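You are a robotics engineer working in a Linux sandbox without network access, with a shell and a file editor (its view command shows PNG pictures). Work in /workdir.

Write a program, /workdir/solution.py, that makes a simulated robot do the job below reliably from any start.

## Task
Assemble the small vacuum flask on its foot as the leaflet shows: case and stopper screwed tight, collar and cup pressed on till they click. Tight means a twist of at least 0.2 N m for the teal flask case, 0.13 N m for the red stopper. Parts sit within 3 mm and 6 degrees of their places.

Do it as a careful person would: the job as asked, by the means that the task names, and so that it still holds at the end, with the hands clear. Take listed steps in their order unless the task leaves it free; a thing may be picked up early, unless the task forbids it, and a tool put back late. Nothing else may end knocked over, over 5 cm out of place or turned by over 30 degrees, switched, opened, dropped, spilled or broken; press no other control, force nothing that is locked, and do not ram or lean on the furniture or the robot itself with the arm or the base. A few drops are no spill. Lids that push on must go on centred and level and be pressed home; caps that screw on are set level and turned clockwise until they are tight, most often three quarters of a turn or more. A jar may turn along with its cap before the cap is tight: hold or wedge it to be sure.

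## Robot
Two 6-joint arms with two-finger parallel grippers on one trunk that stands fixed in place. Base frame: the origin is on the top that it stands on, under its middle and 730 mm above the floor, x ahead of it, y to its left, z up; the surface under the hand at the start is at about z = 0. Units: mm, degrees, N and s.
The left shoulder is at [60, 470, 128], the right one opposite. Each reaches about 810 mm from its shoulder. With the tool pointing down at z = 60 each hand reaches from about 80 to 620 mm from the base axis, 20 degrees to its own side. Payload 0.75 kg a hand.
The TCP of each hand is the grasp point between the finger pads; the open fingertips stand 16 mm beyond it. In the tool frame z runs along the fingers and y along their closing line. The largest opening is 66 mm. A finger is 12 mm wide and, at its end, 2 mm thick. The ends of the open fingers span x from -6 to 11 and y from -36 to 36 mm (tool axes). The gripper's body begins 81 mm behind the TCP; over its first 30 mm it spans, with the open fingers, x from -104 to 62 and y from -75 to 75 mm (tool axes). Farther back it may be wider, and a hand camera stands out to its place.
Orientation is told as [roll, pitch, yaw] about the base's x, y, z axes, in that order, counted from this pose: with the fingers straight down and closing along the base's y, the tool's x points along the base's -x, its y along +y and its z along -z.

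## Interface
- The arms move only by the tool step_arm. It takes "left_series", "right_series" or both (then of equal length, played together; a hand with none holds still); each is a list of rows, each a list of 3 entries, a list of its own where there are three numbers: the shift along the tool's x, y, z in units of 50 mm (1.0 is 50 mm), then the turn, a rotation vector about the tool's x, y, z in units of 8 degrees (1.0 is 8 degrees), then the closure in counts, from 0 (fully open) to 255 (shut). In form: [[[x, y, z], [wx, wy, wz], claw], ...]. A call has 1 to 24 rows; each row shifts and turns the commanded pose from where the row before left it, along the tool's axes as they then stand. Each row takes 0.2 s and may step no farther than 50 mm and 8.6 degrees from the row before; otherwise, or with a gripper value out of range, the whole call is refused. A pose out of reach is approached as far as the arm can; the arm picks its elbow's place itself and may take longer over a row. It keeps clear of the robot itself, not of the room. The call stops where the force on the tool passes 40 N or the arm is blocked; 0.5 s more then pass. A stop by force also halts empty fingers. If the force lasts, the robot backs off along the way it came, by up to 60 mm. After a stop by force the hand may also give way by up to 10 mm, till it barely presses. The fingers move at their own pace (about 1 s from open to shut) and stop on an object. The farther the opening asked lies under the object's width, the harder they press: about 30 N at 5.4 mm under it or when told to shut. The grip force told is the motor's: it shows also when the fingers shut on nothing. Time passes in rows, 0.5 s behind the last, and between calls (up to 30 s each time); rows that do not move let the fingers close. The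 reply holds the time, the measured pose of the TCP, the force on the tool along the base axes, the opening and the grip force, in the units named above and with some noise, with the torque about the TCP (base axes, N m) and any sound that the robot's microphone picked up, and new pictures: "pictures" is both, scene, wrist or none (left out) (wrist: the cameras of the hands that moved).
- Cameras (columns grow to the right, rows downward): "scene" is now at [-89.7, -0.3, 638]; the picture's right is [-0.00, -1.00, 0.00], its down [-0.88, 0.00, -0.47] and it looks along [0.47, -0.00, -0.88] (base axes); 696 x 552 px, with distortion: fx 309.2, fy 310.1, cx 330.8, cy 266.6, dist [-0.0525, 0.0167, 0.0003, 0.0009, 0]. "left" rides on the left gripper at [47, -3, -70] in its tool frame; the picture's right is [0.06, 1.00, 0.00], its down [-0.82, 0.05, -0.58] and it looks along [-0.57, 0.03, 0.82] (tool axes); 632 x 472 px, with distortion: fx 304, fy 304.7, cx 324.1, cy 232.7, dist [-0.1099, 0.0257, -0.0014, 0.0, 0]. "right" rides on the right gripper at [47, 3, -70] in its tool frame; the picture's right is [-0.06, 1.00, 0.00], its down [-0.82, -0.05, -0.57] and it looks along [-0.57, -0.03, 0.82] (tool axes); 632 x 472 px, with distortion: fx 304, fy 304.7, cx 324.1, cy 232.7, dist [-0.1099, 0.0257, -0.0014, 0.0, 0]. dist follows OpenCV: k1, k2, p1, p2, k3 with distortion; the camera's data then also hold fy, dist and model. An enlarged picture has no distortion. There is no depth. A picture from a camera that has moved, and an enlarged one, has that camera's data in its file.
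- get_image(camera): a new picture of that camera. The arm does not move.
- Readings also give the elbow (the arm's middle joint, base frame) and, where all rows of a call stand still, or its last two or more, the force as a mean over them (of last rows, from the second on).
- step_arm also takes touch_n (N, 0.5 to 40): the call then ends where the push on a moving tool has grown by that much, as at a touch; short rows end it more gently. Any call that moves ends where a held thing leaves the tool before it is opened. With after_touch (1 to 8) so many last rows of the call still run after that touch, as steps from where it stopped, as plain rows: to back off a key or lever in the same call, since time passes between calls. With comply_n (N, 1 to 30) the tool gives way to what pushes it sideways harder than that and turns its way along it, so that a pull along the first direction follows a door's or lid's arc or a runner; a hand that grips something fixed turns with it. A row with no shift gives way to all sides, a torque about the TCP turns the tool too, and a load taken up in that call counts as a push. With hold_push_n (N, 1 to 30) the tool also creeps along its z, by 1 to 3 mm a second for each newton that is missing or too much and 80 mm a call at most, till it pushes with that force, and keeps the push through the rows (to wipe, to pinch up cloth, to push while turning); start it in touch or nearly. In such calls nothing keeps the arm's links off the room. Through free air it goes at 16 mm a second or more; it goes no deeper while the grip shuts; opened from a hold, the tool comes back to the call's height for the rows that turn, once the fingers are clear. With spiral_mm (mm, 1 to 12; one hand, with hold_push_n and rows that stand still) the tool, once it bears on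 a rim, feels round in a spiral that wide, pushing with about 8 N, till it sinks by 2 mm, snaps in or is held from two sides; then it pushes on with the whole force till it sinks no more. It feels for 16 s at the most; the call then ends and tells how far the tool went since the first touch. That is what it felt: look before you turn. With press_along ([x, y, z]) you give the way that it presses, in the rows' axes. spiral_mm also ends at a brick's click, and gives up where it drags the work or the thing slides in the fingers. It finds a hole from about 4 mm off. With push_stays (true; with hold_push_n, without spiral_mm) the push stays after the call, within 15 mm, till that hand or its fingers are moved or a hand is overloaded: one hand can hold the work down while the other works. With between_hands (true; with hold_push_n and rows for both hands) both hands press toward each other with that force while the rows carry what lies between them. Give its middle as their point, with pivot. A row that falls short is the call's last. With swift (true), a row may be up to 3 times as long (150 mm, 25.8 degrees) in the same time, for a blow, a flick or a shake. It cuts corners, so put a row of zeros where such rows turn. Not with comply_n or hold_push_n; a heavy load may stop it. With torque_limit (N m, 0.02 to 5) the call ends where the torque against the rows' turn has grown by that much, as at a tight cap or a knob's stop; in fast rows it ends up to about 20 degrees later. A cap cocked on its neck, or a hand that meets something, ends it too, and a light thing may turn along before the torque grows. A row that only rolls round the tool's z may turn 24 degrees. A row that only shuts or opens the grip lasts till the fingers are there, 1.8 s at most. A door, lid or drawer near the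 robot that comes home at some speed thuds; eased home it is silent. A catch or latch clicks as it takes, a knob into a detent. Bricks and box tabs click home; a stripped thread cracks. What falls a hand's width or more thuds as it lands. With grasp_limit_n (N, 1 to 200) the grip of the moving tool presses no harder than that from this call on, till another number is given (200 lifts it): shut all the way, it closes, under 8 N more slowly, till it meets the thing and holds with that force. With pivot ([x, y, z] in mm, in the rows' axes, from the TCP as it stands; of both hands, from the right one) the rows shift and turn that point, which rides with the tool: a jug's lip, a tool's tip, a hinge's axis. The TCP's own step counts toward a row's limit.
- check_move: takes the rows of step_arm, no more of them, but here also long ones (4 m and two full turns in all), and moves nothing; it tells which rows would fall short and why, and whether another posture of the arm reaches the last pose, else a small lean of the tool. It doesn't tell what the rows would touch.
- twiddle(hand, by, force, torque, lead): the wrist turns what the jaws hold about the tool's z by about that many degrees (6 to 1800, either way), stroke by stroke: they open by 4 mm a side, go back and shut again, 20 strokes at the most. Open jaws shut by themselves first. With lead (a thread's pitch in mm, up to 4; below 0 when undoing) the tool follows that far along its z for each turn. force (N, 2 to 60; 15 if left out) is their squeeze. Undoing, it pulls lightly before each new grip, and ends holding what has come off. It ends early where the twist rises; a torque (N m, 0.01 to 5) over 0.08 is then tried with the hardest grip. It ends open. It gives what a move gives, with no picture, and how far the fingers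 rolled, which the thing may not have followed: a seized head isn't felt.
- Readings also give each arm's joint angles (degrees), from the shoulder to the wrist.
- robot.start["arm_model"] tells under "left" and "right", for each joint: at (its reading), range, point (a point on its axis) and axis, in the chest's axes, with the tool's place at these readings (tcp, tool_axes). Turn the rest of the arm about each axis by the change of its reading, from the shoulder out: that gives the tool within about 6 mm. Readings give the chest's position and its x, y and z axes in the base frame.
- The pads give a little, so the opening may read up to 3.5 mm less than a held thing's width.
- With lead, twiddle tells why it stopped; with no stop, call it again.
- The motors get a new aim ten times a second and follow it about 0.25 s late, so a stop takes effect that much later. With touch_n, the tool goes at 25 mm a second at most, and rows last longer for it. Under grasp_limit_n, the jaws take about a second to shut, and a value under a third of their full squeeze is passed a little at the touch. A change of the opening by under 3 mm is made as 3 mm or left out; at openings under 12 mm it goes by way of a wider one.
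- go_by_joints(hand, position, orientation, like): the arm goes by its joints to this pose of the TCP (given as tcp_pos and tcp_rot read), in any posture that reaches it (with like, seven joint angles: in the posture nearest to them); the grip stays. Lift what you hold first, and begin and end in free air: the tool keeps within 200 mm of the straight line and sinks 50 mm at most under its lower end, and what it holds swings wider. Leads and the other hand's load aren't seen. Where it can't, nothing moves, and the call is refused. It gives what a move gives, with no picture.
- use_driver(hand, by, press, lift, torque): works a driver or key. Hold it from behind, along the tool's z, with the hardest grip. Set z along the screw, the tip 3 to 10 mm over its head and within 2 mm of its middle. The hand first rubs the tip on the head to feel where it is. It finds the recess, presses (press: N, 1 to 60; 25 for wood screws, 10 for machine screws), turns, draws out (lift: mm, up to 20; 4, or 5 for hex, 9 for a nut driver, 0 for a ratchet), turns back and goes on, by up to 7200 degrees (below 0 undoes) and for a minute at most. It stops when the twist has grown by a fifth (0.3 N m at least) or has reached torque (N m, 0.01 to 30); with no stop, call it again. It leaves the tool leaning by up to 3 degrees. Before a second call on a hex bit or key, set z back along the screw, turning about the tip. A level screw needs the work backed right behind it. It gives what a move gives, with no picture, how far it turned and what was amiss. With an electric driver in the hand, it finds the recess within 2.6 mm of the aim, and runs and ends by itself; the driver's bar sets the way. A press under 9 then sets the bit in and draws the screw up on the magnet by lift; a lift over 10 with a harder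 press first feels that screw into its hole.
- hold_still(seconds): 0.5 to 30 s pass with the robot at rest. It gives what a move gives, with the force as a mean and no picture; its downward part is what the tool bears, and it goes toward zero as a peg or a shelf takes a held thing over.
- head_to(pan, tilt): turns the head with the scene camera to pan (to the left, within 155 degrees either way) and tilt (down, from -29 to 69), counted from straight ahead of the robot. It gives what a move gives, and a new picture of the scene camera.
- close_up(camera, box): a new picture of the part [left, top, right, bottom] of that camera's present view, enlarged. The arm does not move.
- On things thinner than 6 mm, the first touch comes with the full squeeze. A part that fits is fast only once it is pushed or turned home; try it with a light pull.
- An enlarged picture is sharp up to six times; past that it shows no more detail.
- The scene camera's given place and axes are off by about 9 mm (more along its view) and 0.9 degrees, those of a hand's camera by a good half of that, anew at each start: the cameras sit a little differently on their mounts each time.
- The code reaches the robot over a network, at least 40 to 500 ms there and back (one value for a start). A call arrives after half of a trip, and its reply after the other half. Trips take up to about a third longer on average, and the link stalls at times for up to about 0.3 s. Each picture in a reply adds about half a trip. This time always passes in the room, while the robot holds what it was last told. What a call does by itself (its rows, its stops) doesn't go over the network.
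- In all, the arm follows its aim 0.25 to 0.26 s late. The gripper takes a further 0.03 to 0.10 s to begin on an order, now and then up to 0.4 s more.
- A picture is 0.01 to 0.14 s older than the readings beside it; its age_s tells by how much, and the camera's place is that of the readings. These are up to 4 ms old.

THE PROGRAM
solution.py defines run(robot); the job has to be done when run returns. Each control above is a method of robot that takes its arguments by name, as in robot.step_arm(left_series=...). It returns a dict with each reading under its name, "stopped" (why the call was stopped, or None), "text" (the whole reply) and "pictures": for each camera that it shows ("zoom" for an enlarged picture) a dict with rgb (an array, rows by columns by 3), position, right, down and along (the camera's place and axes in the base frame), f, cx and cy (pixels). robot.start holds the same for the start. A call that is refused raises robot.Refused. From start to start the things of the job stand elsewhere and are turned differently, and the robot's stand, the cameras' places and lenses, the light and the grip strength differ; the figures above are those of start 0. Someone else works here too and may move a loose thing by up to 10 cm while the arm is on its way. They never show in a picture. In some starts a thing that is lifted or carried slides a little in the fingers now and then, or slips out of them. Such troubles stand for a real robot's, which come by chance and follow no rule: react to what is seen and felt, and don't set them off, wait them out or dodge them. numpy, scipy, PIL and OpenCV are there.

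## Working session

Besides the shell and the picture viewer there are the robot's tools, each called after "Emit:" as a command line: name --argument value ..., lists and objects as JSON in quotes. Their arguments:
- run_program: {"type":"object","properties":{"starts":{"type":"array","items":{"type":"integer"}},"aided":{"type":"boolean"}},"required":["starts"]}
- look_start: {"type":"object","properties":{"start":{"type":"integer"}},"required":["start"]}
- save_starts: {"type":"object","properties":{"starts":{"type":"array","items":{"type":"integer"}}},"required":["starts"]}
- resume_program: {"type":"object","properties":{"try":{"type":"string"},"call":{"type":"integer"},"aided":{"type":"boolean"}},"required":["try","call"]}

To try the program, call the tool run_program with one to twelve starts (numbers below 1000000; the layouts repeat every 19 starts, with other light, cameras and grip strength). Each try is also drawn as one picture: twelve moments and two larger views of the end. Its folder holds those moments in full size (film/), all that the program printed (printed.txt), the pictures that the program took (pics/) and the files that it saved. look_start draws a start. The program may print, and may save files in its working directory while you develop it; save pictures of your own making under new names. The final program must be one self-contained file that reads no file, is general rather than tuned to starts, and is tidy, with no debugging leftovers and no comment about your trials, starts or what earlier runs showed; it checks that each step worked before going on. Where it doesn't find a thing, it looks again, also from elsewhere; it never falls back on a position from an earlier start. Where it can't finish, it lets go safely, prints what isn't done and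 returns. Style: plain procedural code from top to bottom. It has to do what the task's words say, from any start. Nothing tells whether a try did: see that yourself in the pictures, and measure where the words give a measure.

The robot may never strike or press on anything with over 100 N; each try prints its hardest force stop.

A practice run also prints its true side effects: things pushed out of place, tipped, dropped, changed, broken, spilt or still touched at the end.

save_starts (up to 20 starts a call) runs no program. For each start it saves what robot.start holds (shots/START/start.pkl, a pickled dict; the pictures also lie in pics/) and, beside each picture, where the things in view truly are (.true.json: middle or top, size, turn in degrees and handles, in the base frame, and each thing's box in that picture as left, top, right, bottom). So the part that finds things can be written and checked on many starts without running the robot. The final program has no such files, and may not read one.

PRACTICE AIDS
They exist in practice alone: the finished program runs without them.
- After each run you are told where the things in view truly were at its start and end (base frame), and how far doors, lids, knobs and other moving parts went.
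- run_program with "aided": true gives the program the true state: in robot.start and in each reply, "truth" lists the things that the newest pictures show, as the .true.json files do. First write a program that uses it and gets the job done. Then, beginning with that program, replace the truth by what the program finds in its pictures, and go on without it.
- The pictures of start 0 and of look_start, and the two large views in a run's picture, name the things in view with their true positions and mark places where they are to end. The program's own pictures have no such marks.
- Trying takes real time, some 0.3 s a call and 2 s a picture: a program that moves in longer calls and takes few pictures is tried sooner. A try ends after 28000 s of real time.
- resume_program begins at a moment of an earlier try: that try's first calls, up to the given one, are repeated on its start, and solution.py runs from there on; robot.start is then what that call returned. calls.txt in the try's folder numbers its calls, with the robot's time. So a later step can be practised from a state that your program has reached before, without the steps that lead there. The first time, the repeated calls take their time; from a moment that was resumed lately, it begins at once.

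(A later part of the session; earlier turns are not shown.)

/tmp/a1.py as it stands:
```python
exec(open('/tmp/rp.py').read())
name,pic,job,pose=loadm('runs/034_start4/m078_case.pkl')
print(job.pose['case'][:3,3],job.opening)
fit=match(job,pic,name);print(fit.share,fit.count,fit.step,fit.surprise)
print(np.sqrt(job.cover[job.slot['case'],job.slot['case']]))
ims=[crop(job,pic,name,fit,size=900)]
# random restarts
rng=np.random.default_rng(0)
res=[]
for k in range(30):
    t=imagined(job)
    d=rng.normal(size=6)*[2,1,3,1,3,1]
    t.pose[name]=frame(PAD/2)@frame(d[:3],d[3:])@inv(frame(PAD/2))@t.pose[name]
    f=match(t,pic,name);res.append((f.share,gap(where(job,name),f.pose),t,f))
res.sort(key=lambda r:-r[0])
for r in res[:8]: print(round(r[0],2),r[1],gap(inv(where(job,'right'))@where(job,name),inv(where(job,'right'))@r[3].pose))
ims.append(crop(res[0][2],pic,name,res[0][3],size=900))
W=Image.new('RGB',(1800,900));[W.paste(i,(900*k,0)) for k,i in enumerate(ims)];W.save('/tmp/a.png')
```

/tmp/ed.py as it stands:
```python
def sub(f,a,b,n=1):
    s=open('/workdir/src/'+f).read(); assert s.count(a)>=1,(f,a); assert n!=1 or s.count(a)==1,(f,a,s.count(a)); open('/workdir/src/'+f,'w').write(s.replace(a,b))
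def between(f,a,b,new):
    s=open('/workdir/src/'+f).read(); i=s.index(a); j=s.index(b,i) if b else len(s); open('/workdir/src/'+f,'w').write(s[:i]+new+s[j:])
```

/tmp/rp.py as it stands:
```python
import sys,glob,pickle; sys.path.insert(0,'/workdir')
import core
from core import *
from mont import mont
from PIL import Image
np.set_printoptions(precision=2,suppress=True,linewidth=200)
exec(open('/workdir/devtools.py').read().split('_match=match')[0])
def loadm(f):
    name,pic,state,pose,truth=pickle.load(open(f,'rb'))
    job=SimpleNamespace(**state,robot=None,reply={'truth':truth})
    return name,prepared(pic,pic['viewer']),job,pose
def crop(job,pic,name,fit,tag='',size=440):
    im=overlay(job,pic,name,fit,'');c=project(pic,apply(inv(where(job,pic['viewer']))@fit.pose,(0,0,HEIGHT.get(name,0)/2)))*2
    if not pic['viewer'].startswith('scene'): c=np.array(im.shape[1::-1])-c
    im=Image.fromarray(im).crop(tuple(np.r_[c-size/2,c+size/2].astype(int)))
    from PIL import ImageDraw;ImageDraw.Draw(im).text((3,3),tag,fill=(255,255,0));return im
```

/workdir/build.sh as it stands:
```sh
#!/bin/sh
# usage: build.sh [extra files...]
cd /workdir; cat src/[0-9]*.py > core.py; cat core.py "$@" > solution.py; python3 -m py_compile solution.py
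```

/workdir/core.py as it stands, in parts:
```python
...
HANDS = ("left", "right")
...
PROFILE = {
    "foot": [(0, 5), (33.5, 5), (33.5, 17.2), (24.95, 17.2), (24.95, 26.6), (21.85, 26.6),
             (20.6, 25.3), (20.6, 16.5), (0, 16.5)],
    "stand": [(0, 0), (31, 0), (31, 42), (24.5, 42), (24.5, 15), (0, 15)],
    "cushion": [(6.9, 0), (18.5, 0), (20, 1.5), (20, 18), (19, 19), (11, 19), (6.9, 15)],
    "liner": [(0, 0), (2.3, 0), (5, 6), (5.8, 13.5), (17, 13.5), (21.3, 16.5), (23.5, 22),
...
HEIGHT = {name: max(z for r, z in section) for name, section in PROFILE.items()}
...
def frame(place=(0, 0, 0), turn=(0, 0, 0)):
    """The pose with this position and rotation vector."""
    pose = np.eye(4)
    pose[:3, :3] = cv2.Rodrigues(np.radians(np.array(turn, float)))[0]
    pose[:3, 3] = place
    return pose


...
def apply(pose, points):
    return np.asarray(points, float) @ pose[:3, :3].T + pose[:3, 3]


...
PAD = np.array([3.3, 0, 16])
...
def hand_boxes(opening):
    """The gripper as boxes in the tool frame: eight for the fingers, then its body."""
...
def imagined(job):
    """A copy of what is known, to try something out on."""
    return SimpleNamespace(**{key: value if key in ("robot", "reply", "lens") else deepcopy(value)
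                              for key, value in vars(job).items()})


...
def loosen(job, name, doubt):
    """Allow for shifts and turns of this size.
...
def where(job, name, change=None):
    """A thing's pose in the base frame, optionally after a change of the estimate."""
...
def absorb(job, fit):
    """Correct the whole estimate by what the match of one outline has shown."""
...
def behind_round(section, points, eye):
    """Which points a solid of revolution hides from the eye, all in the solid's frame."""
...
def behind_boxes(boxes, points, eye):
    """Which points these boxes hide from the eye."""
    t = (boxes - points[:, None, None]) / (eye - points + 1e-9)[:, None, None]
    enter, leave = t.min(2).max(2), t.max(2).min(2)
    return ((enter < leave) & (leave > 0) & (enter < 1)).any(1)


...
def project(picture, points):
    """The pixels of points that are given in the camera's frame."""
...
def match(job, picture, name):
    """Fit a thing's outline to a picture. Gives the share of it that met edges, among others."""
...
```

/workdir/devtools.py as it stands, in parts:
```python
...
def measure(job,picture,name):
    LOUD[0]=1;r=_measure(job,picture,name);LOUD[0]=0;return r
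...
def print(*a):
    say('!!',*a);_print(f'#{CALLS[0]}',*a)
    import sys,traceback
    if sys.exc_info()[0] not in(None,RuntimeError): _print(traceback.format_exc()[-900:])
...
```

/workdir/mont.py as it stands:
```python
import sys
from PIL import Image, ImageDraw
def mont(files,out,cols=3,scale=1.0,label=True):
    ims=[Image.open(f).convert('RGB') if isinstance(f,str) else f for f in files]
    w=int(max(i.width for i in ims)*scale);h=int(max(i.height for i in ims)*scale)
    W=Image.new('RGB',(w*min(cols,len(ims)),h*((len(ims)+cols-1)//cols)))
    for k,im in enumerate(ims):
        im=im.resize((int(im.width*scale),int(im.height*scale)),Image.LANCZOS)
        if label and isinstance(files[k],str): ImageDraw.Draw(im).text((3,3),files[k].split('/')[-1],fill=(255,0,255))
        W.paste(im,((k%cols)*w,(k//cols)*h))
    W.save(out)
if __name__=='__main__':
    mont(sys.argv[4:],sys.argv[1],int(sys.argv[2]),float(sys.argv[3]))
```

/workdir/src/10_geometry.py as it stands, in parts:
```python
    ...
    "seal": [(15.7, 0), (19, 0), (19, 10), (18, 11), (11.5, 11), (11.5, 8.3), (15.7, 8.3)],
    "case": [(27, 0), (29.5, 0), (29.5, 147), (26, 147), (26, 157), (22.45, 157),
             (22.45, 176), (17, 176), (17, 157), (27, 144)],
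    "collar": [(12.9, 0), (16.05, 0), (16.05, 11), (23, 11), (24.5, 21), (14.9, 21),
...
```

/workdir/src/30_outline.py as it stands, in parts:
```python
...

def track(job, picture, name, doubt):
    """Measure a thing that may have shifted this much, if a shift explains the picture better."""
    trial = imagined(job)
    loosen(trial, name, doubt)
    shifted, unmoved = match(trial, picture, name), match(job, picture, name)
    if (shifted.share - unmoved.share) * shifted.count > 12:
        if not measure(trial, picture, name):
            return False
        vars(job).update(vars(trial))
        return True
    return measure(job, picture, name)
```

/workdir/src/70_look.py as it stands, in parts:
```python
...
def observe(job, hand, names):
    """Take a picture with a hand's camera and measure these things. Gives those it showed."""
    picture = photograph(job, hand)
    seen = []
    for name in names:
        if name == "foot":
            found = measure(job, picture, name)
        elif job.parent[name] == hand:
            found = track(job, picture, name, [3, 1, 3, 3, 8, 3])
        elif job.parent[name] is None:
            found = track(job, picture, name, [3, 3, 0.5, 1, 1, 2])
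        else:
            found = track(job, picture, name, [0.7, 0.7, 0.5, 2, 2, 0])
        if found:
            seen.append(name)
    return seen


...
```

View /tmp/a.png

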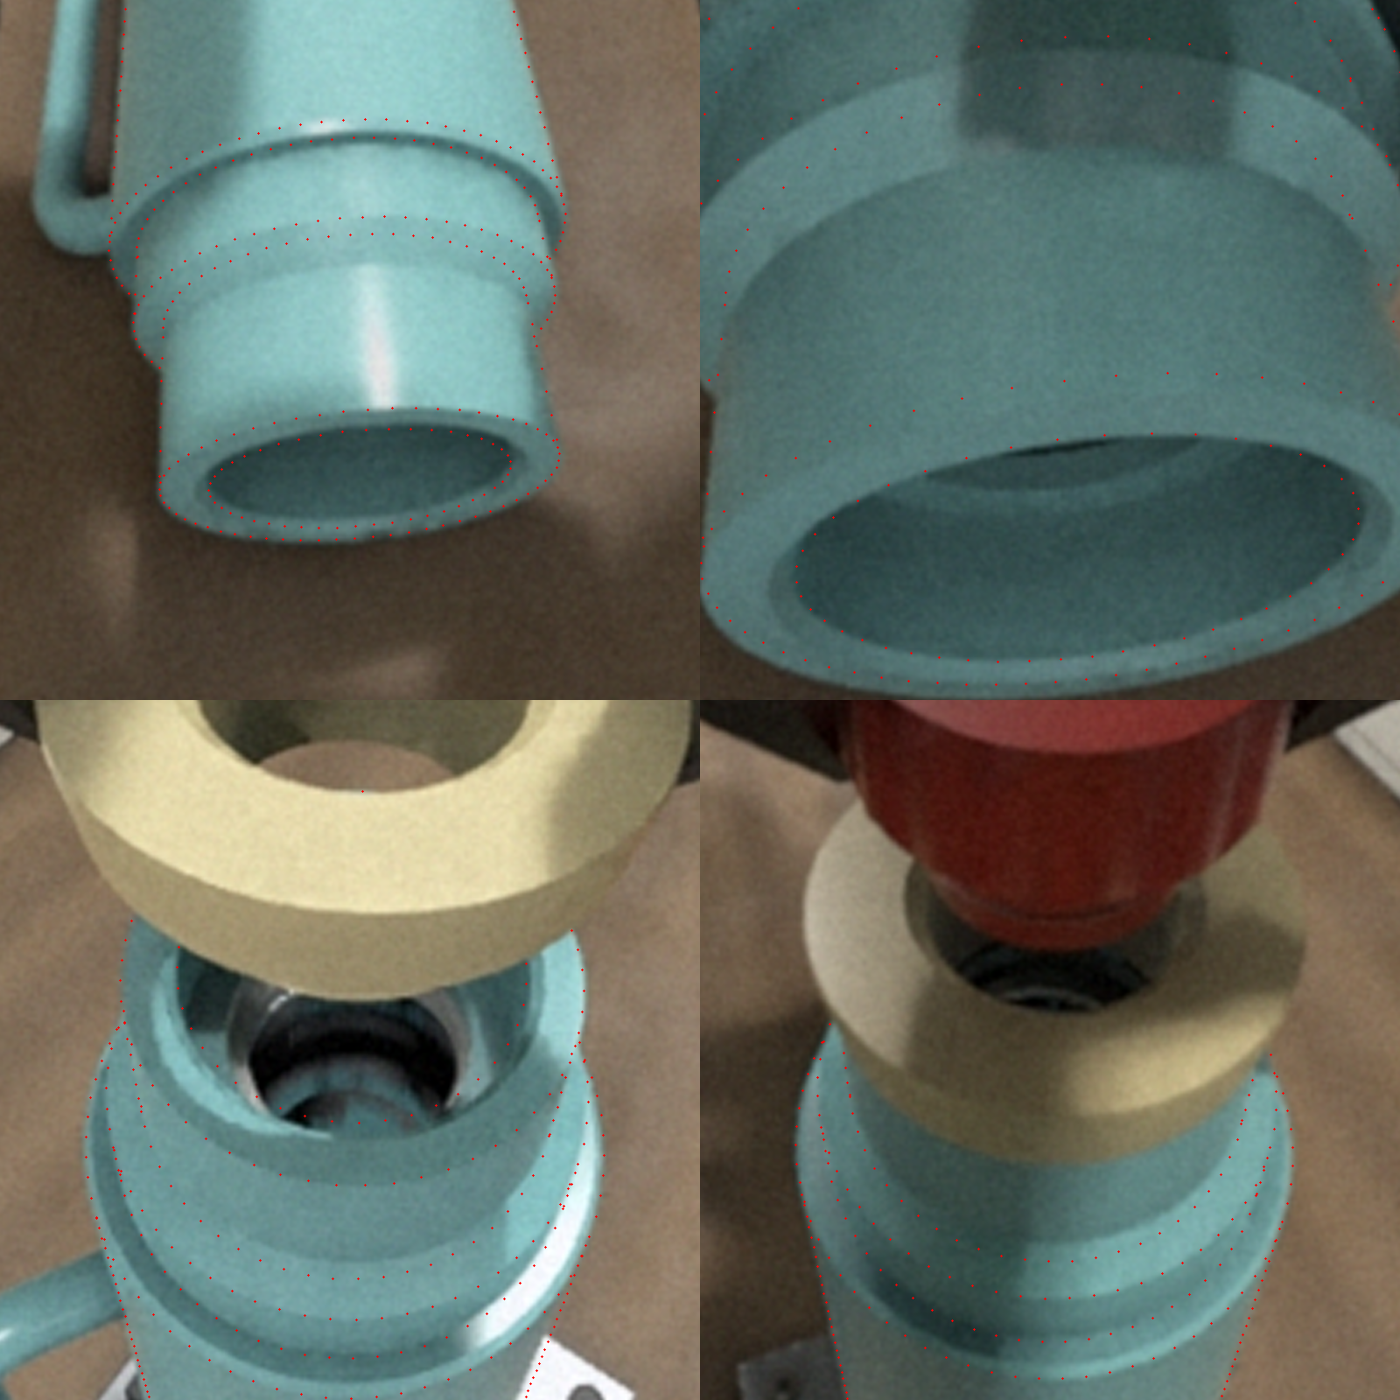

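```bash
cd /workdir; cat > /tmp/a4.py <<'E'
exec(open('/tmp/rp.py').read())
import sys
name=sys.argv[1];z0,z1=float(sys.argv[2]),float(sys.argv[3]);r0,r1=float(sys.argv[4]),float(sys.argv[5])
fs=sorted(glob.glob(f'runs/03[1-4]_start*/m*_{name}.pkl'))
rs=np.arange(r0,r1,.2);zs=np.arange(z0,z1,.2)
acc=np.zeros((len(zs),len(rs)));cnt=acc+1e-9
n=0
for f in fs[::max(1,len(fs)//90)]:
    _,pic,job,pose=loadm(f)
    if pic['viewer'].startswith('scene'): continue
    fit=match(job,pic,name)
    if fit.share<.6: continue
    view=inv(where(job,pic['viewer']))@fit.pose
    eye=inv(view)[:3,3]
    if norm(eye-[0,0,(z0+z1)/2])>170: continue
    n+=1
    gx,gy=(cv2.Sobel(pic['smooth'],cv2.CV_32F,*o)/8/pic['grain'] for o in((1,0),(0,1)))
    poses={o:where(job,o) for o in (*HANDS,*job.pose)};poses[name]=fit.pose
    R,Z=np.meshgrid(rs,zs)
    for t in np.arange(0,2*np.pi,.13):
        P=np.stack([R*np.cos(t),R*np.sin(t),Z],-1).reshape(-1,3)
        # visibility on a coarse grid
        s=(eye-P)/norm(eye-P,axis=1)[:,None]
        sub=np.arange(len(P)).reshape(R.shape)[::5,::5]
        Q=(P+2.0*s)[sub.ravel()]
        vis=~behind_round(PROFILE[name],Q,eye)
        for o in poses:
            if o in PROFILE and o!=name:
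                into=inv(poses[o])@fit.pose
                vis&=~behind_round(PROFILE[o],apply(into,Q),apply(into,eye))
            elif o in HANDS:
                into=inv(poses[o])@fit.pose
                vis&=~behind_boxes(hand_boxes(job.opening[o])[:8],apply(into,Q),apply(into,eye))
        vis=cv2.resize(vis.reshape(sub.shape).astype(np.float32),R.shape[::-1],interpolation=cv2.INTER_LINEAR)
        u=project(pic,apply(view,P));T=np.array([-np.sin(t),np.cos(t),0])
        v=project(pic,apply(view,P+.1*T))-u;nn=v[:,::-1]*[1,-1]/norm(v,axis=1)[:,None]
        U=u.reshape(*R.shape,2).astype(np.float32);nn=nn.reshape(*R.shape,2)
        a,b=(cv2.remap(g,U,None,cv2.INTER_LINEAR) for g in(gx,gy))
        e=norm(a*nn[...,:1]+b*nn[...,1:],axis=2)
        ins=(U>4).all(-1)&(U<pic['size']-4).all(-1)
        acc+=vis*ins*np.log1p(e);cnt+=vis*ins
m=acc/(cnt+30);m=np.clip(m/np.percentile(m,99.7),0,1)
k=4
im=cv2.applyColorMap((255*m).astype(np.uint8),cv2.COLORMAP_INFERNO);im=cv2.resize(im,None,fx=k,fy=k,interpolation=cv2.INTER_CUBIC)
pts=np.array([((r-r0)/.2*k+k/2,(z-z0)/.2*k+k/2) for r,z in PROFILE[name]]).astype(np.int32)
cv2.polylines(im,[pts],True,(0,255,0),1)
im=np.ascontiguousarray(im[::-1])
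for z in np.arange(np.ceil(z0/5)*5,z1,5): cv2.putText(im,str(int(z)),(0,int(im.shape[0]-(z-z0)/.2*k)+4),0,.4,(255,255,255))
for r in np.arange(np.ceil(r0/5)*5,r1,5): cv2.putText(im,'|'+str(int(r)),(int((r-r0)/.2*k),12),0,.4,(255,255,255))
cv2.imwrite(f'/tmp/prof_{name}.png',im);print(n,im.shape)
from scipy.ndimage import maximum_filter
pk=(m==maximum_filter(m,7))&(m>.45)
print([(round(rs[j],1),round(zs[i],1),round(m[i,j],2)) for i,j in zip(*np.nonzero(pk))])
E
time python3 /tmp/a4.py case 140 181 12 34
```

```text
156 (820, 440, 3)
[(np.float64(30.2), np.float64(140.0), np.float64(0.5)), (np.float64(12.8), np.float64(141.2), np.float64(0.97)), (np.float64(27.4), np.float64(141.4), np.float64(0.47)), (np.float64(12.4), np.float64(142.6), np.float64(0.97)), (np.float64(14.0), np.float64(143.4), np.float64(1.0)), (np.float64(13.8), np.float64(143.6), np.float64(1.0)), (np.float64(13.8), np.float64(143.8), np.float64(1.0)), (np.float64(13.6), np.float64(144.0), np.float64(1.0)), (np.float64(13.6), np.float64(144.2), np.float64(1.0)), (np.float64(13.6), np.float64(144.4), np.float64(1.0)), (np.float64(29.4), np.float64(146.8), np.float64(1.0)), (np.float64(29.6), np.float64(146.8), np.float64(1.0)), (np.float64(29.4), np.float64(147.0), np.float64(1.0)), (np.float64(29.6), np.float64(147.0), np.float64(1.0)), (np.float64(29.4), np.float64(147.2), np.float64(1.0)), (np.float64(29.6), np.float64(147.2), np.float64(1.0)), (np.float64(12.4), np.float64(147.4), np.float64(0.99)), (np.float64(23.2), np.float64(147.4), np.float64(0.51)), (np.float64(29.6), np.float64(147.4), np.float64(1.0)), (np.float64(26.0), np.float64(148.2), np.float64(0.89)), (np.float64(21.4), np.float64(150.4), np.float64(0.49)), (np.float64(15.6), np.float64(153.6), np.float64(0.72)), (np.float64(19.4), np.float64(155.2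), np.float64(0.74)), (np.float64(18.0), np.float64(156.0), np.float64(0.76)), (np.float64(26.2), np.float64(157.2), np.float64(0.88)), (np.float64(18.2), np.float64(159.4), np.float64(0.73)), (np.float64(12.8), np.float64(160.6), np.float64(0.98)), (np.float64(22.4), np.float64(160.8), np.float64(0.82)), (np.float64(16.0), np.float64(161.4), np.float64(0.72)), (np.float64(13.0), np.float64(162.8), np.float64(1.0)), (np.float64(13.2), np.float64(162.8), np.float64(1.0)), (np.float64(12.8), np.float64(163.0), np.float64(1.0)), (np.float64(13.0), np.float64(163.0), np.float64(1.0)), (np.float64(13.2), np.float64(163.0), np.float64(1.0)), (np.float64(12.8), np.float64(163.2), np.float64(1.0)), (np.float64(13.0), np.float64(163.2), np.float64(1.0)), (np.float64(13.2), np.float64(163.2), np.float64(1.0)), (np.float64(12.6), np.float64(163.4), np.float64(1.0)), (np.float64(12.8), np.float64(163.4), np.float64(1.0)), (np.float64(13.0), np.float64(163.4), np.float64(1.0)), (np.float64(17.4), np.float64(163.4), np.float64(0.78)), (np.float64(12.6), np.float64(163.6), np.float64(1.0)), (np.float64(12.8), np.float64(163.6), np.float64(1.0)), (np.float64(13.0), np.float64(163.6), np.float64(1.0)), (np.float64(12.6), np.float64(163.8), np.float64(1.0)), (np.float64(12.8), np.float64(163.8), np.float64(1.0)), (np.float64(25.8), np.float64(163.8), np.float64(0.48)), (np.float64(15.0), np.float64(164.8), np.float64(0.69)), (np.float64(18.4), np.float64(174.0), np.float64(1.0)), (np.float64(17.6), np.float64(174.2), np.float64(1.0)), (np.float64(17.8), np.float64(174.2), np.float64(1.0)), (np.float64(18.0), np.float64(174.2), np.float64(1.0)), (np.float64(18.2), np.float64(174.2), np.float64(1.0)), (np.float64(18.4), np.float64(174.2), np.float64(1.0)), (np.float64(17.2), np.float64(174.4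), np.float64(1.0)), (np.float64(17.4), np.float64(174.4), np.float64(1.0)), (np.float64(17.6), np.float64(174.4), np.float64(1.0)), (np.float64(17.8), np.float64(174.4), np.float64(1.0)), (np.float64(18.0), np.float64(174.4), np.float64(1.0)), (np.float64(17.0), np.float64(174.6), np.float64(1.0)), (np.float64(17.2), np.float64(174.6), np.float64(1.0)), (np.float64(17.4), np.float64(174.6), np.float64(1.0)), (np.float64(17.6), np.float64(174.6), np.float64(1.0)), (np.float64(17.8), np.float64(174.6), np.float64(1.0)), (np.float64(17.0), np.float64(174.8), np.float64(1.0)), (np.float64(17.2), np.float64(174.8), np.float64(1.0)), (np.float64(17.4), np.float64(174.8), np.float64(1.0)), (np.float64(17.6), np.float64(174.8), np.float64(1.0)), (np.float64(17.0), np.float64(175.0), np.float64(1.0)), (np.float64(17.2), np.float64(175.0), np.float64(1.0)), (np.float64(17.4), np.float64(175.0), np.float64(1.0)), (np.float64(17.6), np.float64(175.0), np.float64(1.0)), (np.float64(17.2), np.float64(175.2), np.float64(1.0)), (np.float64(22.4), np.float64(175.6), np.float64(1.0)), (np.float64(22.2), np.float64(175.8), np.float64(1.0)), (np.float64(22.4), np.float64(175.8), np.float64(1.0)), (np.float64(22.6), np.float64(175.8), np.float64(1.0)), (np.float64(18.6), np.float64(176.0), np.float64(0.94)), (np.float64(22.2), np.float64(176.0), np.float64(1.0)), (np.float64(22.4), np.float64(176.0), np.float64(1.0)), (np.float64(22.6), np.float64(176.0), np.float64(1.0)), (np.float64(22.8), np.float64(176.0), np.float64(1.0)), (np.float64(22.2), np.float64(176.2), np.float64(1.0)), (np.float64(22.4), np.float64(176.2), np.float64(1.0)), (np.float64(22.6), np.float64(176.2), np.float64(1.0)), (np.float64(22.8), np.float64(176.2), np.float64(1.0)), (np.float64(22.4), np.float64(176.4), np.float64(1.0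)), (np.float64(22.6), np.float64(176.4), np.float64(1.0)), (np.float64(19.2), np.float64(180.2), np.float64(0.58))]
real	1m28.511s
user	1m28.427s
sys	0m0.168s
```

View /tmp/prof_case.png

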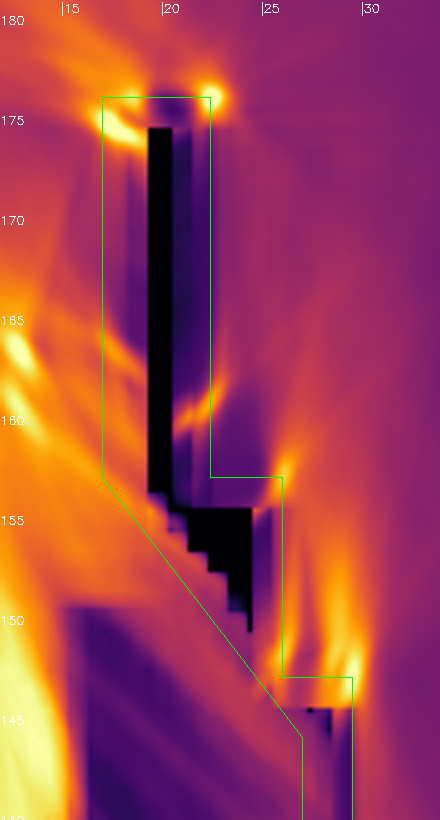

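```bash
cd /workdir; sed -i '/^from scipy.ndimage/,$d' /tmp/a4.py; python3 - <<'E'
exec(open('/tmp/ed.py').read())
sub('src/10_geometry.py','''    "case": [(27, 0), (29.5, 0), (29.5, 147), (26, 147), (26, 157), (22.45, 157),
             (22.45, 176), (17, 176), (17, 157), (27, 144)],''','''    "case": [(27, 0), (29.5, 0), (29.5, 147), (28.5, 148), (26, 148), (26, 157.2), (22.45, 161),
             (22.45, 176), (18.5, 176), (17, 174.6), (17, 157), (24, 146), (27, 144)],''')
E
./build.sh devtools.py
(python3 /tmp/a4.py collar -3 25 8 29; python3 /tmp/a4.py stopper -3 33 6 23;python3 /tmp/a4.py ring -3 17 11 30; python3 /tmp/a4.py cup 30 62 18 34) &
(python3 /tmp/a4.py seal -3 15 7 24; python3 /tmp/a4.py cushion -3 23 3 25; python3 /tmp/a4.py liner 112 156 8 28; python3 /tmp/a4.py foot 10 31 16 30); wait
python3 - <<'E'
from PIL import Image
ims=[Image.open(f'/tmp/prof_{n}.png') for n in 'collar stopper ring cup seal cushion liner foot'.split()]
W=Image.new('RGB',(1600,1600));x=0
for i in ims[:4]: W.paste(i,(x,0));x+=i.width+8
x=0
for i in ims[4:]: W.paste(i,(x,720));x+=i.width+8
W.save('/tmp/a.png')
E
```

```text
84 (360, 340, 3)
129 (560, 420, 3)
84 (520, 440, 3)
122 (720, 340, 3)
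110 (880, 400, 3)
106 (400, 380, 3)
8 (420, 280, 3)
70 (640, 320, 3)Traceback (most recent call last):
  File "<stdin>", line 2, in <module>
  File "<string>", line 2, in sub
FileNotFoundError: [Errno 2] No such file or directory: '/workdir/src/src/10_geometry.py'
```

View /tmp/a.png

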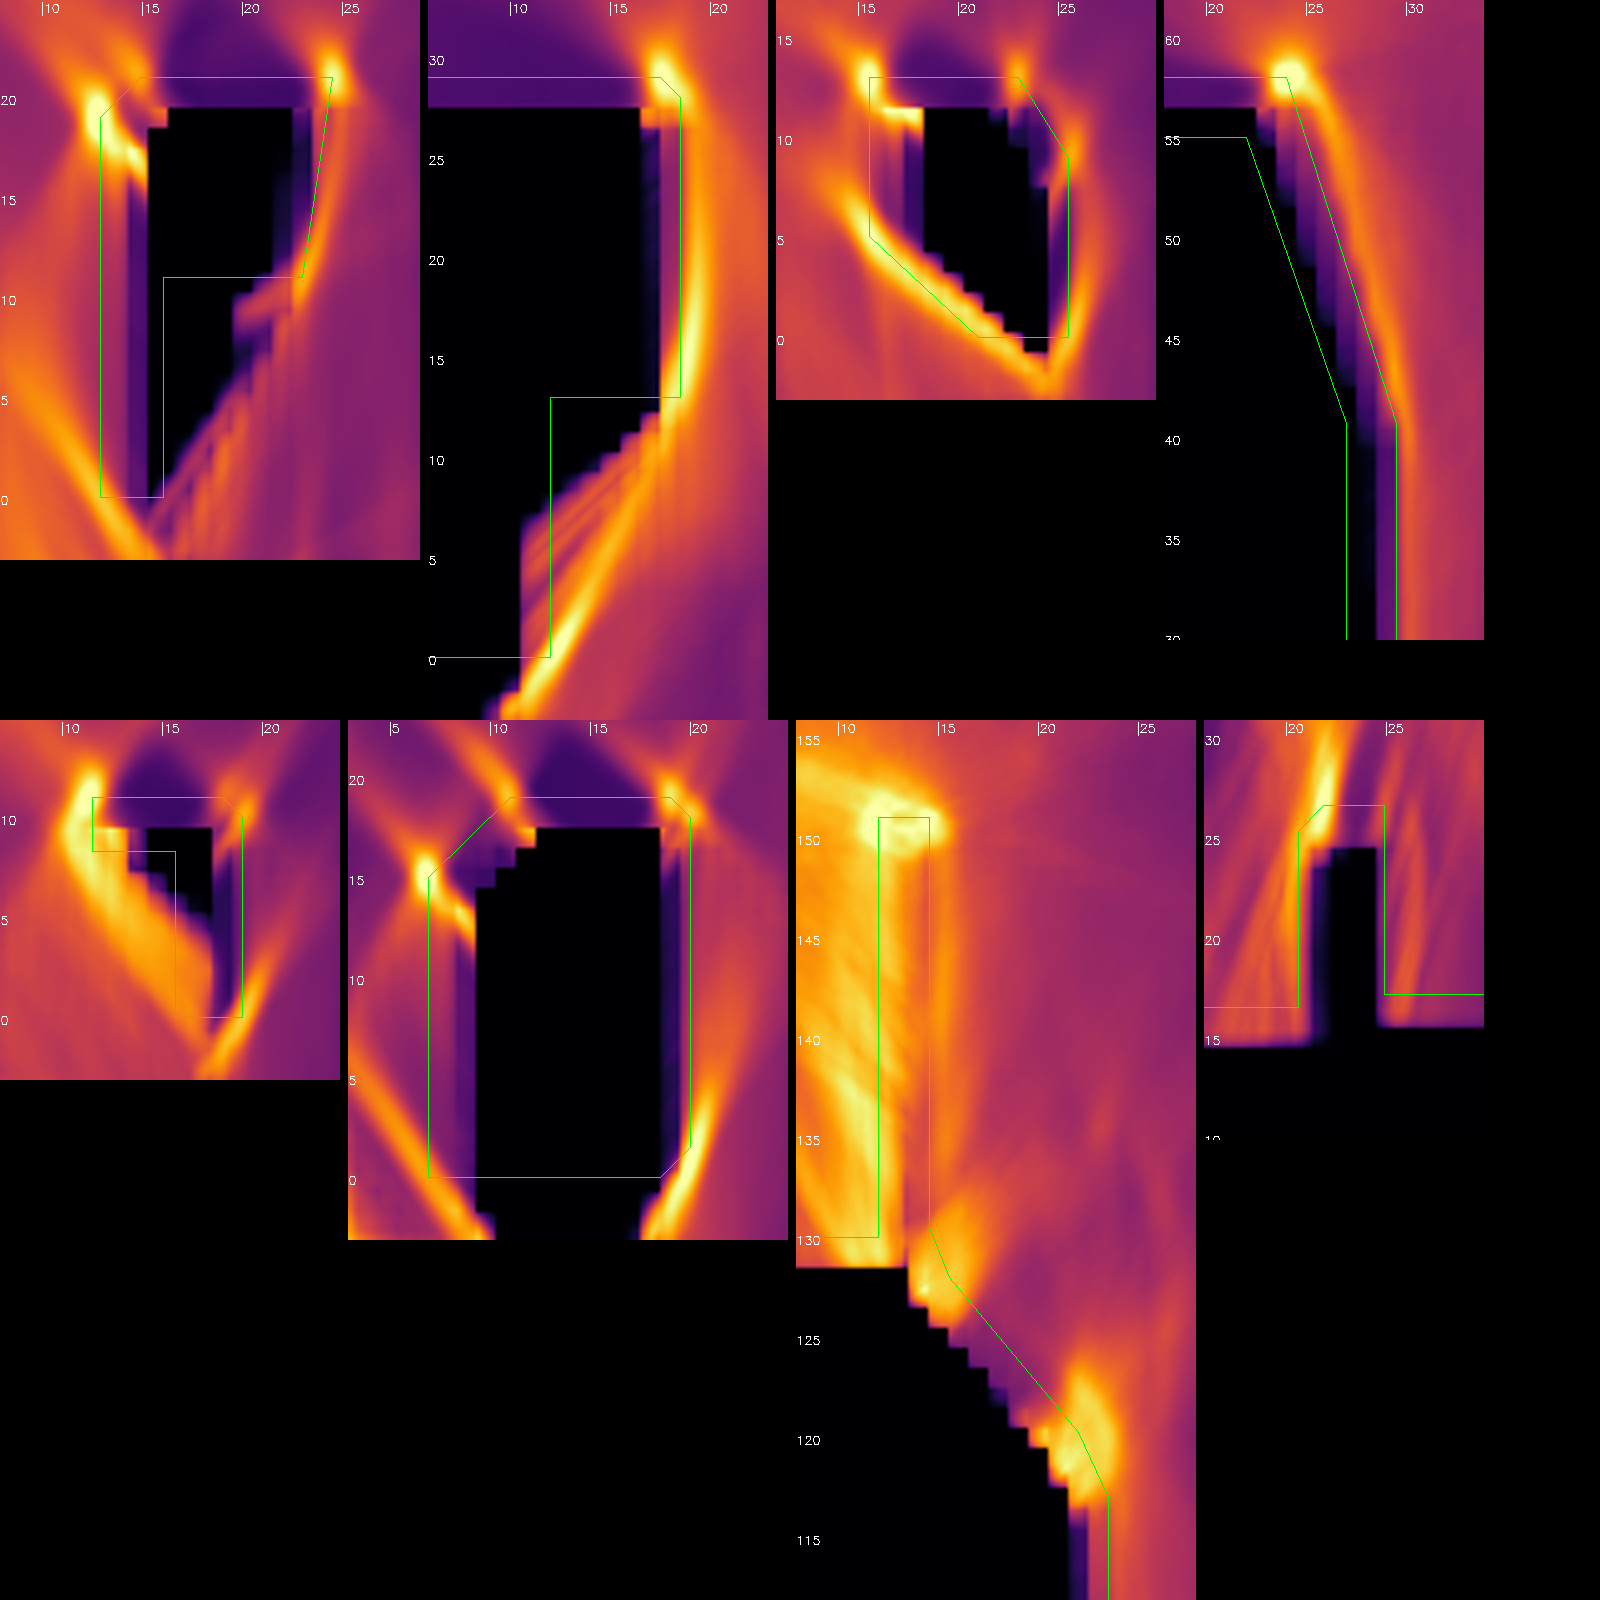

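```bash
cd /workdir; cat /tmp/ed.py; python3 - <<'E'
exec(open('/tmp/ed.py').read())
sub('10_geometry.py','''    "case": [(27, 0), (29.5, 0), (29.5, 147), (26, 147), (26, 157), (22.45, 157),
             (22.45, 176), (17, 176), (17, 157), (27, 144)],''','''    "case": [(27, 0), (29.5, 0), (29.5, 147), (28.5, 148), (26, 148), (26, 157.2), (22.45, 161),
             (22.45, 176), (18.5, 176), (17, 174.6), (17, 157), (24, 146), (27, 144)],''')
E
./build.sh devtools.py; python3 /tmp/a1.py; grep -h -B1 -A3 "grip 0\.[0-9]" runs/03*/dev.txt | grep -A2 "open [1-5][0-9]\.[0-9] grip 0\." | grep -c share; grep -n "sits badly\|slipped" runs/0[23]*/dev.txt
```

```text
def sub(f,a,b,n=1):
    s=open('/workdir/src/'+f).read(); assert s.count(a)>=1,(f,a); assert n!=1 or s.count(a)==1,(f,a,s.count(a)); open('/workdir/src/'+f,'w').write(s.replace(a,b))
def between(f,a,b,new):
    s=open('/workdir/src/'+f).read(); i=s.index(a); j=s.index(b,i) if b else len(s); open('/workdir/src/'+f,'w').write(s[:i]+new+s[j:])
[-137.59   -2.84   24.31] {'left': 27.4, 'right': 55.8}
0.8140043763676149 457 [ 0.09 -0.44 -0.15 -0.17  0.96 -0.05] 0.8218119887757034
[19.79  7.42  3.21  3.    8.    4.69]
0.83 [ 0.08 -0.44 -0.14 -0.19  0.96 -2.14] [ 0.08 -0.44 -0.14 -0.19  0.96 -2.14]
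0.82 [ 0.1  -0.46 -0.14 -0.19  0.96 -1.93] [ 0.1  -0.46 -0.14 -0.19  0.96 -1.93]
0.82 [ 0.1  -0.45 -0.14 -0.19  0.96 -1.8 ] [ 0.1  -0.45 -0.14 -0.19  0.96 -1.8 ]
0.82 [ 0.09 -0.45 -0.14 -0.18  0.96 -1.64] [ 0.09 -0.45 -0.14 -0.18  0.96 -1.64]
0.82 [ 0.1  -0.47 -0.14 -0.16  0.97  0.12] [ 0.1  -0.47 -0.14 -0.16  0.97  0.12]
0.82 [ 0.1  -0.44 -0.14 -0.18  0.96 -1.68] [ 0.1  -0.44 -0.14 -0.18  0.96 -1.68]
0.82 [ 0.08 -0.45 -0.15 -0.17  0.97 -0.96] [ 0.08 -0.45 -0.15 -0.17  0.97 -0.96]
0.82 [ 0.08 -0.44 -0.15 -0.17  0.97 -0.29] [ 0.08 -0.44 -0.15 -0.17  0.97 -0.29]
299
runs/028_start1/dev.txt:742:!! Trouble: the cup slipped out of the fingers.
runs/028_start2/dev.txt:772:!! Trouble: the cup slipped out of the fingers.
runs/029_start0/dev.txt:329:!! Trouble seal RuntimeError('the seal slipped out of the fingers')
runs/034_start4/dev.txt:124:!! Trouble: the liner sits badly in the fingers.
runs/034_start4/dev.txt:375:!! Trouble: the case sits badly in the fingers.
```

```bash
cd /workdir; python3 - <<'E'
exec(open('/tmp/ed.py').read())
sub('30_outline.py','''def track(job, picture, name, doubt):
    """Measure a thing that may have shifted this much, if a shift explains the picture better."""
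    trial = imagined(job)
    loosen(trial, name, doubt)
    shifted, unmoved = match(trial, picture, name), match(job, picture, name)
    if (shifted.share - unmoved.share) * shifted.count > 12:
        if not measure(trial, picture, name):
            return False
        vars(job).update(vars(trial))
        return True
    return measure(job, picture, name)
''','''def track(job, picture, name, doubt, swings=()):
    """Measure a thing that may have shifted this much, if a shift explains the picture better.

    Where the match stays poor, it is also tried as swung about the pads by these angles.
    """
    best, best_fit = job, match(job, picture, name)
    for swing in (0, *swings):
        trial = imagined(job)
        trial.pose[name] = frame(PAD / 2, (0, swing, 0)) @ frame(-PAD / 2) @ job.pose[name]
        loosen(trial, name, doubt)
        fit = match(trial, picture, name)
        if (fit.share - best_fit.share) * min(fit.count, best_fit.count) > 12 * (best is job):
            best, best_fit = trial, fit
        if best_fit.share > 0.62:
            break
    found = measure(best, picture, name)
    if found:
        vars(job).update(vars(best))
    return found
''')
sub('70_look.py','''found = track(job, picture, name, [3, 1, 3, 3, 8, 3])''','''found = track(job, picture, name, [3, 1, 3, 3, 8, 3], (-8, 8, -18, 18, -30, 30))''')
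E
./build.sh devtools.py
cat > /tmp/a5.py <<'E'
exec(open('/tmp/rp.py').read())
import collections,time,sys
rng=np.random.default_rng(0)
SW=eval(sys.argv[1])
for part in sys.argv[2:]:
  res=collections.Counter();t0=time.time();bad=[]
  fs=sorted(glob.glob(f'runs/03[1-4]_start*/m*_{part}.pkl'))
  n=0
  for f in fs:
    name,pic,job,pose=loadm(f)
    if job.parent[name] not in HANDS: continue
    fit=match(job,pic,name)
    if fit.share<.5: continue
    absorb(job,fit);true=job.pose[name].copy();n+=1
    if n>25: break
    for size in(1,3):
        t=imagined(job);d=rng.normal(size=6)*[1.5*size,.3,1.5*size,.7,7*size,1]
        t.pose[name]=frame(PAD/2)@frame(d[:3],d[3:])@frame(-PAD/2)@true
        ok=core.track(t,pic,name,[3,1,3,3,8,3],SW)
        e=max(norm(apply(t.pose[name],(0,0,z))-apply(true,(0,0,z))) for z in(0,HEIGHT[name]))
        r='miss' if not ok else 'ok' if e<2.5 else 'WRONG'
        if r=='WRONG': bad.append((f[5:],d.round(1)[[0,2,4]].tolist(),round(e,1),round(fit.share,2),round(match(t,pic,name).share,2)))
        res[size,r]+=1
  print(part,sorted(res.items()),round((time.time()-t0)/n/2,1),'s');[print('    ',b) for b in bad[:6]]
E
python3 /tmp/a5.py "(-8,8,-18,18,-30,30)" liner case ring cup > /tmp/o1 & python3 /tmp/a5.py "(-8,8,-18,18,-30,30)" cushion seal collar stopper >/tmp/o2; wait; cat /tmp/o1 /tmp/o2
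```

```text
liner [((1, 'WRONG'), 9), ((1, 'ok'), 16), ((3, 'WRONG'), 16), ((3, 'ok'), 9)] 3.1 s
     ('031_start0/m027_liner.pkl', [5.9, -3.2, -13.1], np.float64(5.9), np.float64(0.59), np.float64(0.41))
     ('031_start0/m028_liner.pkl', [-3.5, -1.9, -3.8], np.float64(4.7), np.float64(0.68), np.float64(0.57))
     ('031_start4/m027_liner.pkl', [-5.8, 1.9, -24.9], np.float64(17.1), np.float64(0.51), np.float64(0.47))
     ('031_start4/m028_liner.pkl', [-0.7, 2.6, 2.3], np.float64(9.5), np.float64(0.57), np.float64(0.44))
     ('031_start4/m028_liner.pkl', [7.1, 2.9, 1.1], np.float64(2.9), np.float64(0.57), np.float64(0.62))
     ('031_start4/m029_liner.pkl', [1.5, 2.7, -4.6], np.float64(7.3), np.float64(0.54), np.float64(0.44))
case [((1, 'WRONG'), 1), ((1, 'miss'), 1), ((1, 'ok'), 23), ((3, 'WRONG'), 1), ((3, 'miss'), 14), ((3, 'ok'), 10)] 1.9 s
     ('031_start0/m069_case.pkl', [-4.1, 1.6, -23.1], np.float64(3.4), np.float64(0.76), np.float64(0.72))
     ('031_start0/m078_case.pkl', [2.5, -2.3, -2.8], np.float64(7.3), np.float64(0.76), np.float64(0.5))
ring [((1, 'ok'), 25), ((3, 'ok'), 25)] 0.2 s
cup [((1, 'ok'), 25), ((3, 'miss'), 1), ((3, 'ok'), 24)] 1.0 s
cushion [((1, 'ok'), 25), ((3, 'WRONG'), 11), ((3, 'miss'), 1), ((3, 'ok'), 13)] 0.3 s
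     ('031_start0/m017_cushion.pkl', [5.9, -3.2, -13.1], np.float64(3.0), np.float64(0.82), np.float64(0.81))
     ('031_start4/m017_cushion.pkl', [-5.8, 1.9, -24.9], np.float64(5.4), np.float64(0.76), np.float64(0.75))
     ('032_start4/m017_cushion.pkl', [-0.7, 3.9, -15.0], np.float64(2.8), np.float64(0.76), np.float64(0.75))
     ('032_start4/m018_cushion.pkl', [3.1, 6.4, 17.7], np.float64(4.5), np.float64(0.76), np.float64(0.76))
     ('032_start4/m019_cushion.pkl', [-6.4, -2.6, -21.9], np.float64(3.4), np.float64(0.77), np.float64(0.76))
     ('032_start4/m021_cushion.pkl', [-10.6, 1.5, 7.8], np.float64(3.4), np.float64(0.81), np.float64(0.78))
seal [((1, 'WRONG'), 1), ((1, 'ok'), 24), ((3, 'WRONG'), 10), ((3, 'miss'), 1), ((3, 'ok'), 14)] 0.3 s
     ('031_start0/m055_seal.pkl', [1.8, 1.5, -5.6], np.float64(2.5), np.float64(0.57), np.float64(0.58))
     ('031_start0/m056_seal.pkl', [1.3, 2.9, 7.5], np.float64(3.0), np.float64(0.52), np.float64(0.59))
     ('031_start0/m060_seal.pkl', [6.6, -1.1, -4.0], np.float64(3.5), np.float64(0.63), np.float64(0.64))
     ('032_start4/m055_seal.pkl', [1.0, -4.9, -18.2], np.float64(2.8), np.float64(0.86), np.float64(0.89))
     ('032_start4/m071_seal.pkl', [-5.1, 4.9, 41.0], np.float64(4.9), np.float64(0.86), np.float64(0.62))
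     ('032_start6/m055_seal.pkl', [-4.7, 4.8, -16.8], np.float64(3.9), np.float64(0.93), np.float64(0.92))
collar [((1, 'ok'), 25), ((3, 'ok'), 25)] 0.2 s
stopper [((1, 'WRONG'), 1), ((1, 'ok'), 24), ((3, 'ok'), 25)] 0.5 s
     ('033_start9/m119_stopper.pkl', [2.3, 2.5, -5.8], np.float64(2.6), np.float64(0.7), np.float64(0.7))
```

```bash
cd /workdir; python3 mont.py /tmp/a.png 3 0.45 runs/031_start0/m027_liner.jpg runs/031_start4/m028_liner.jpg runs/031_start4/m029_liner.jpg runs/034_start4/m028_liner.jpg runs/034_start4/m034_liner.jpg runs/034_start4/m037_liner.jpg
```

```text
(no output)
```

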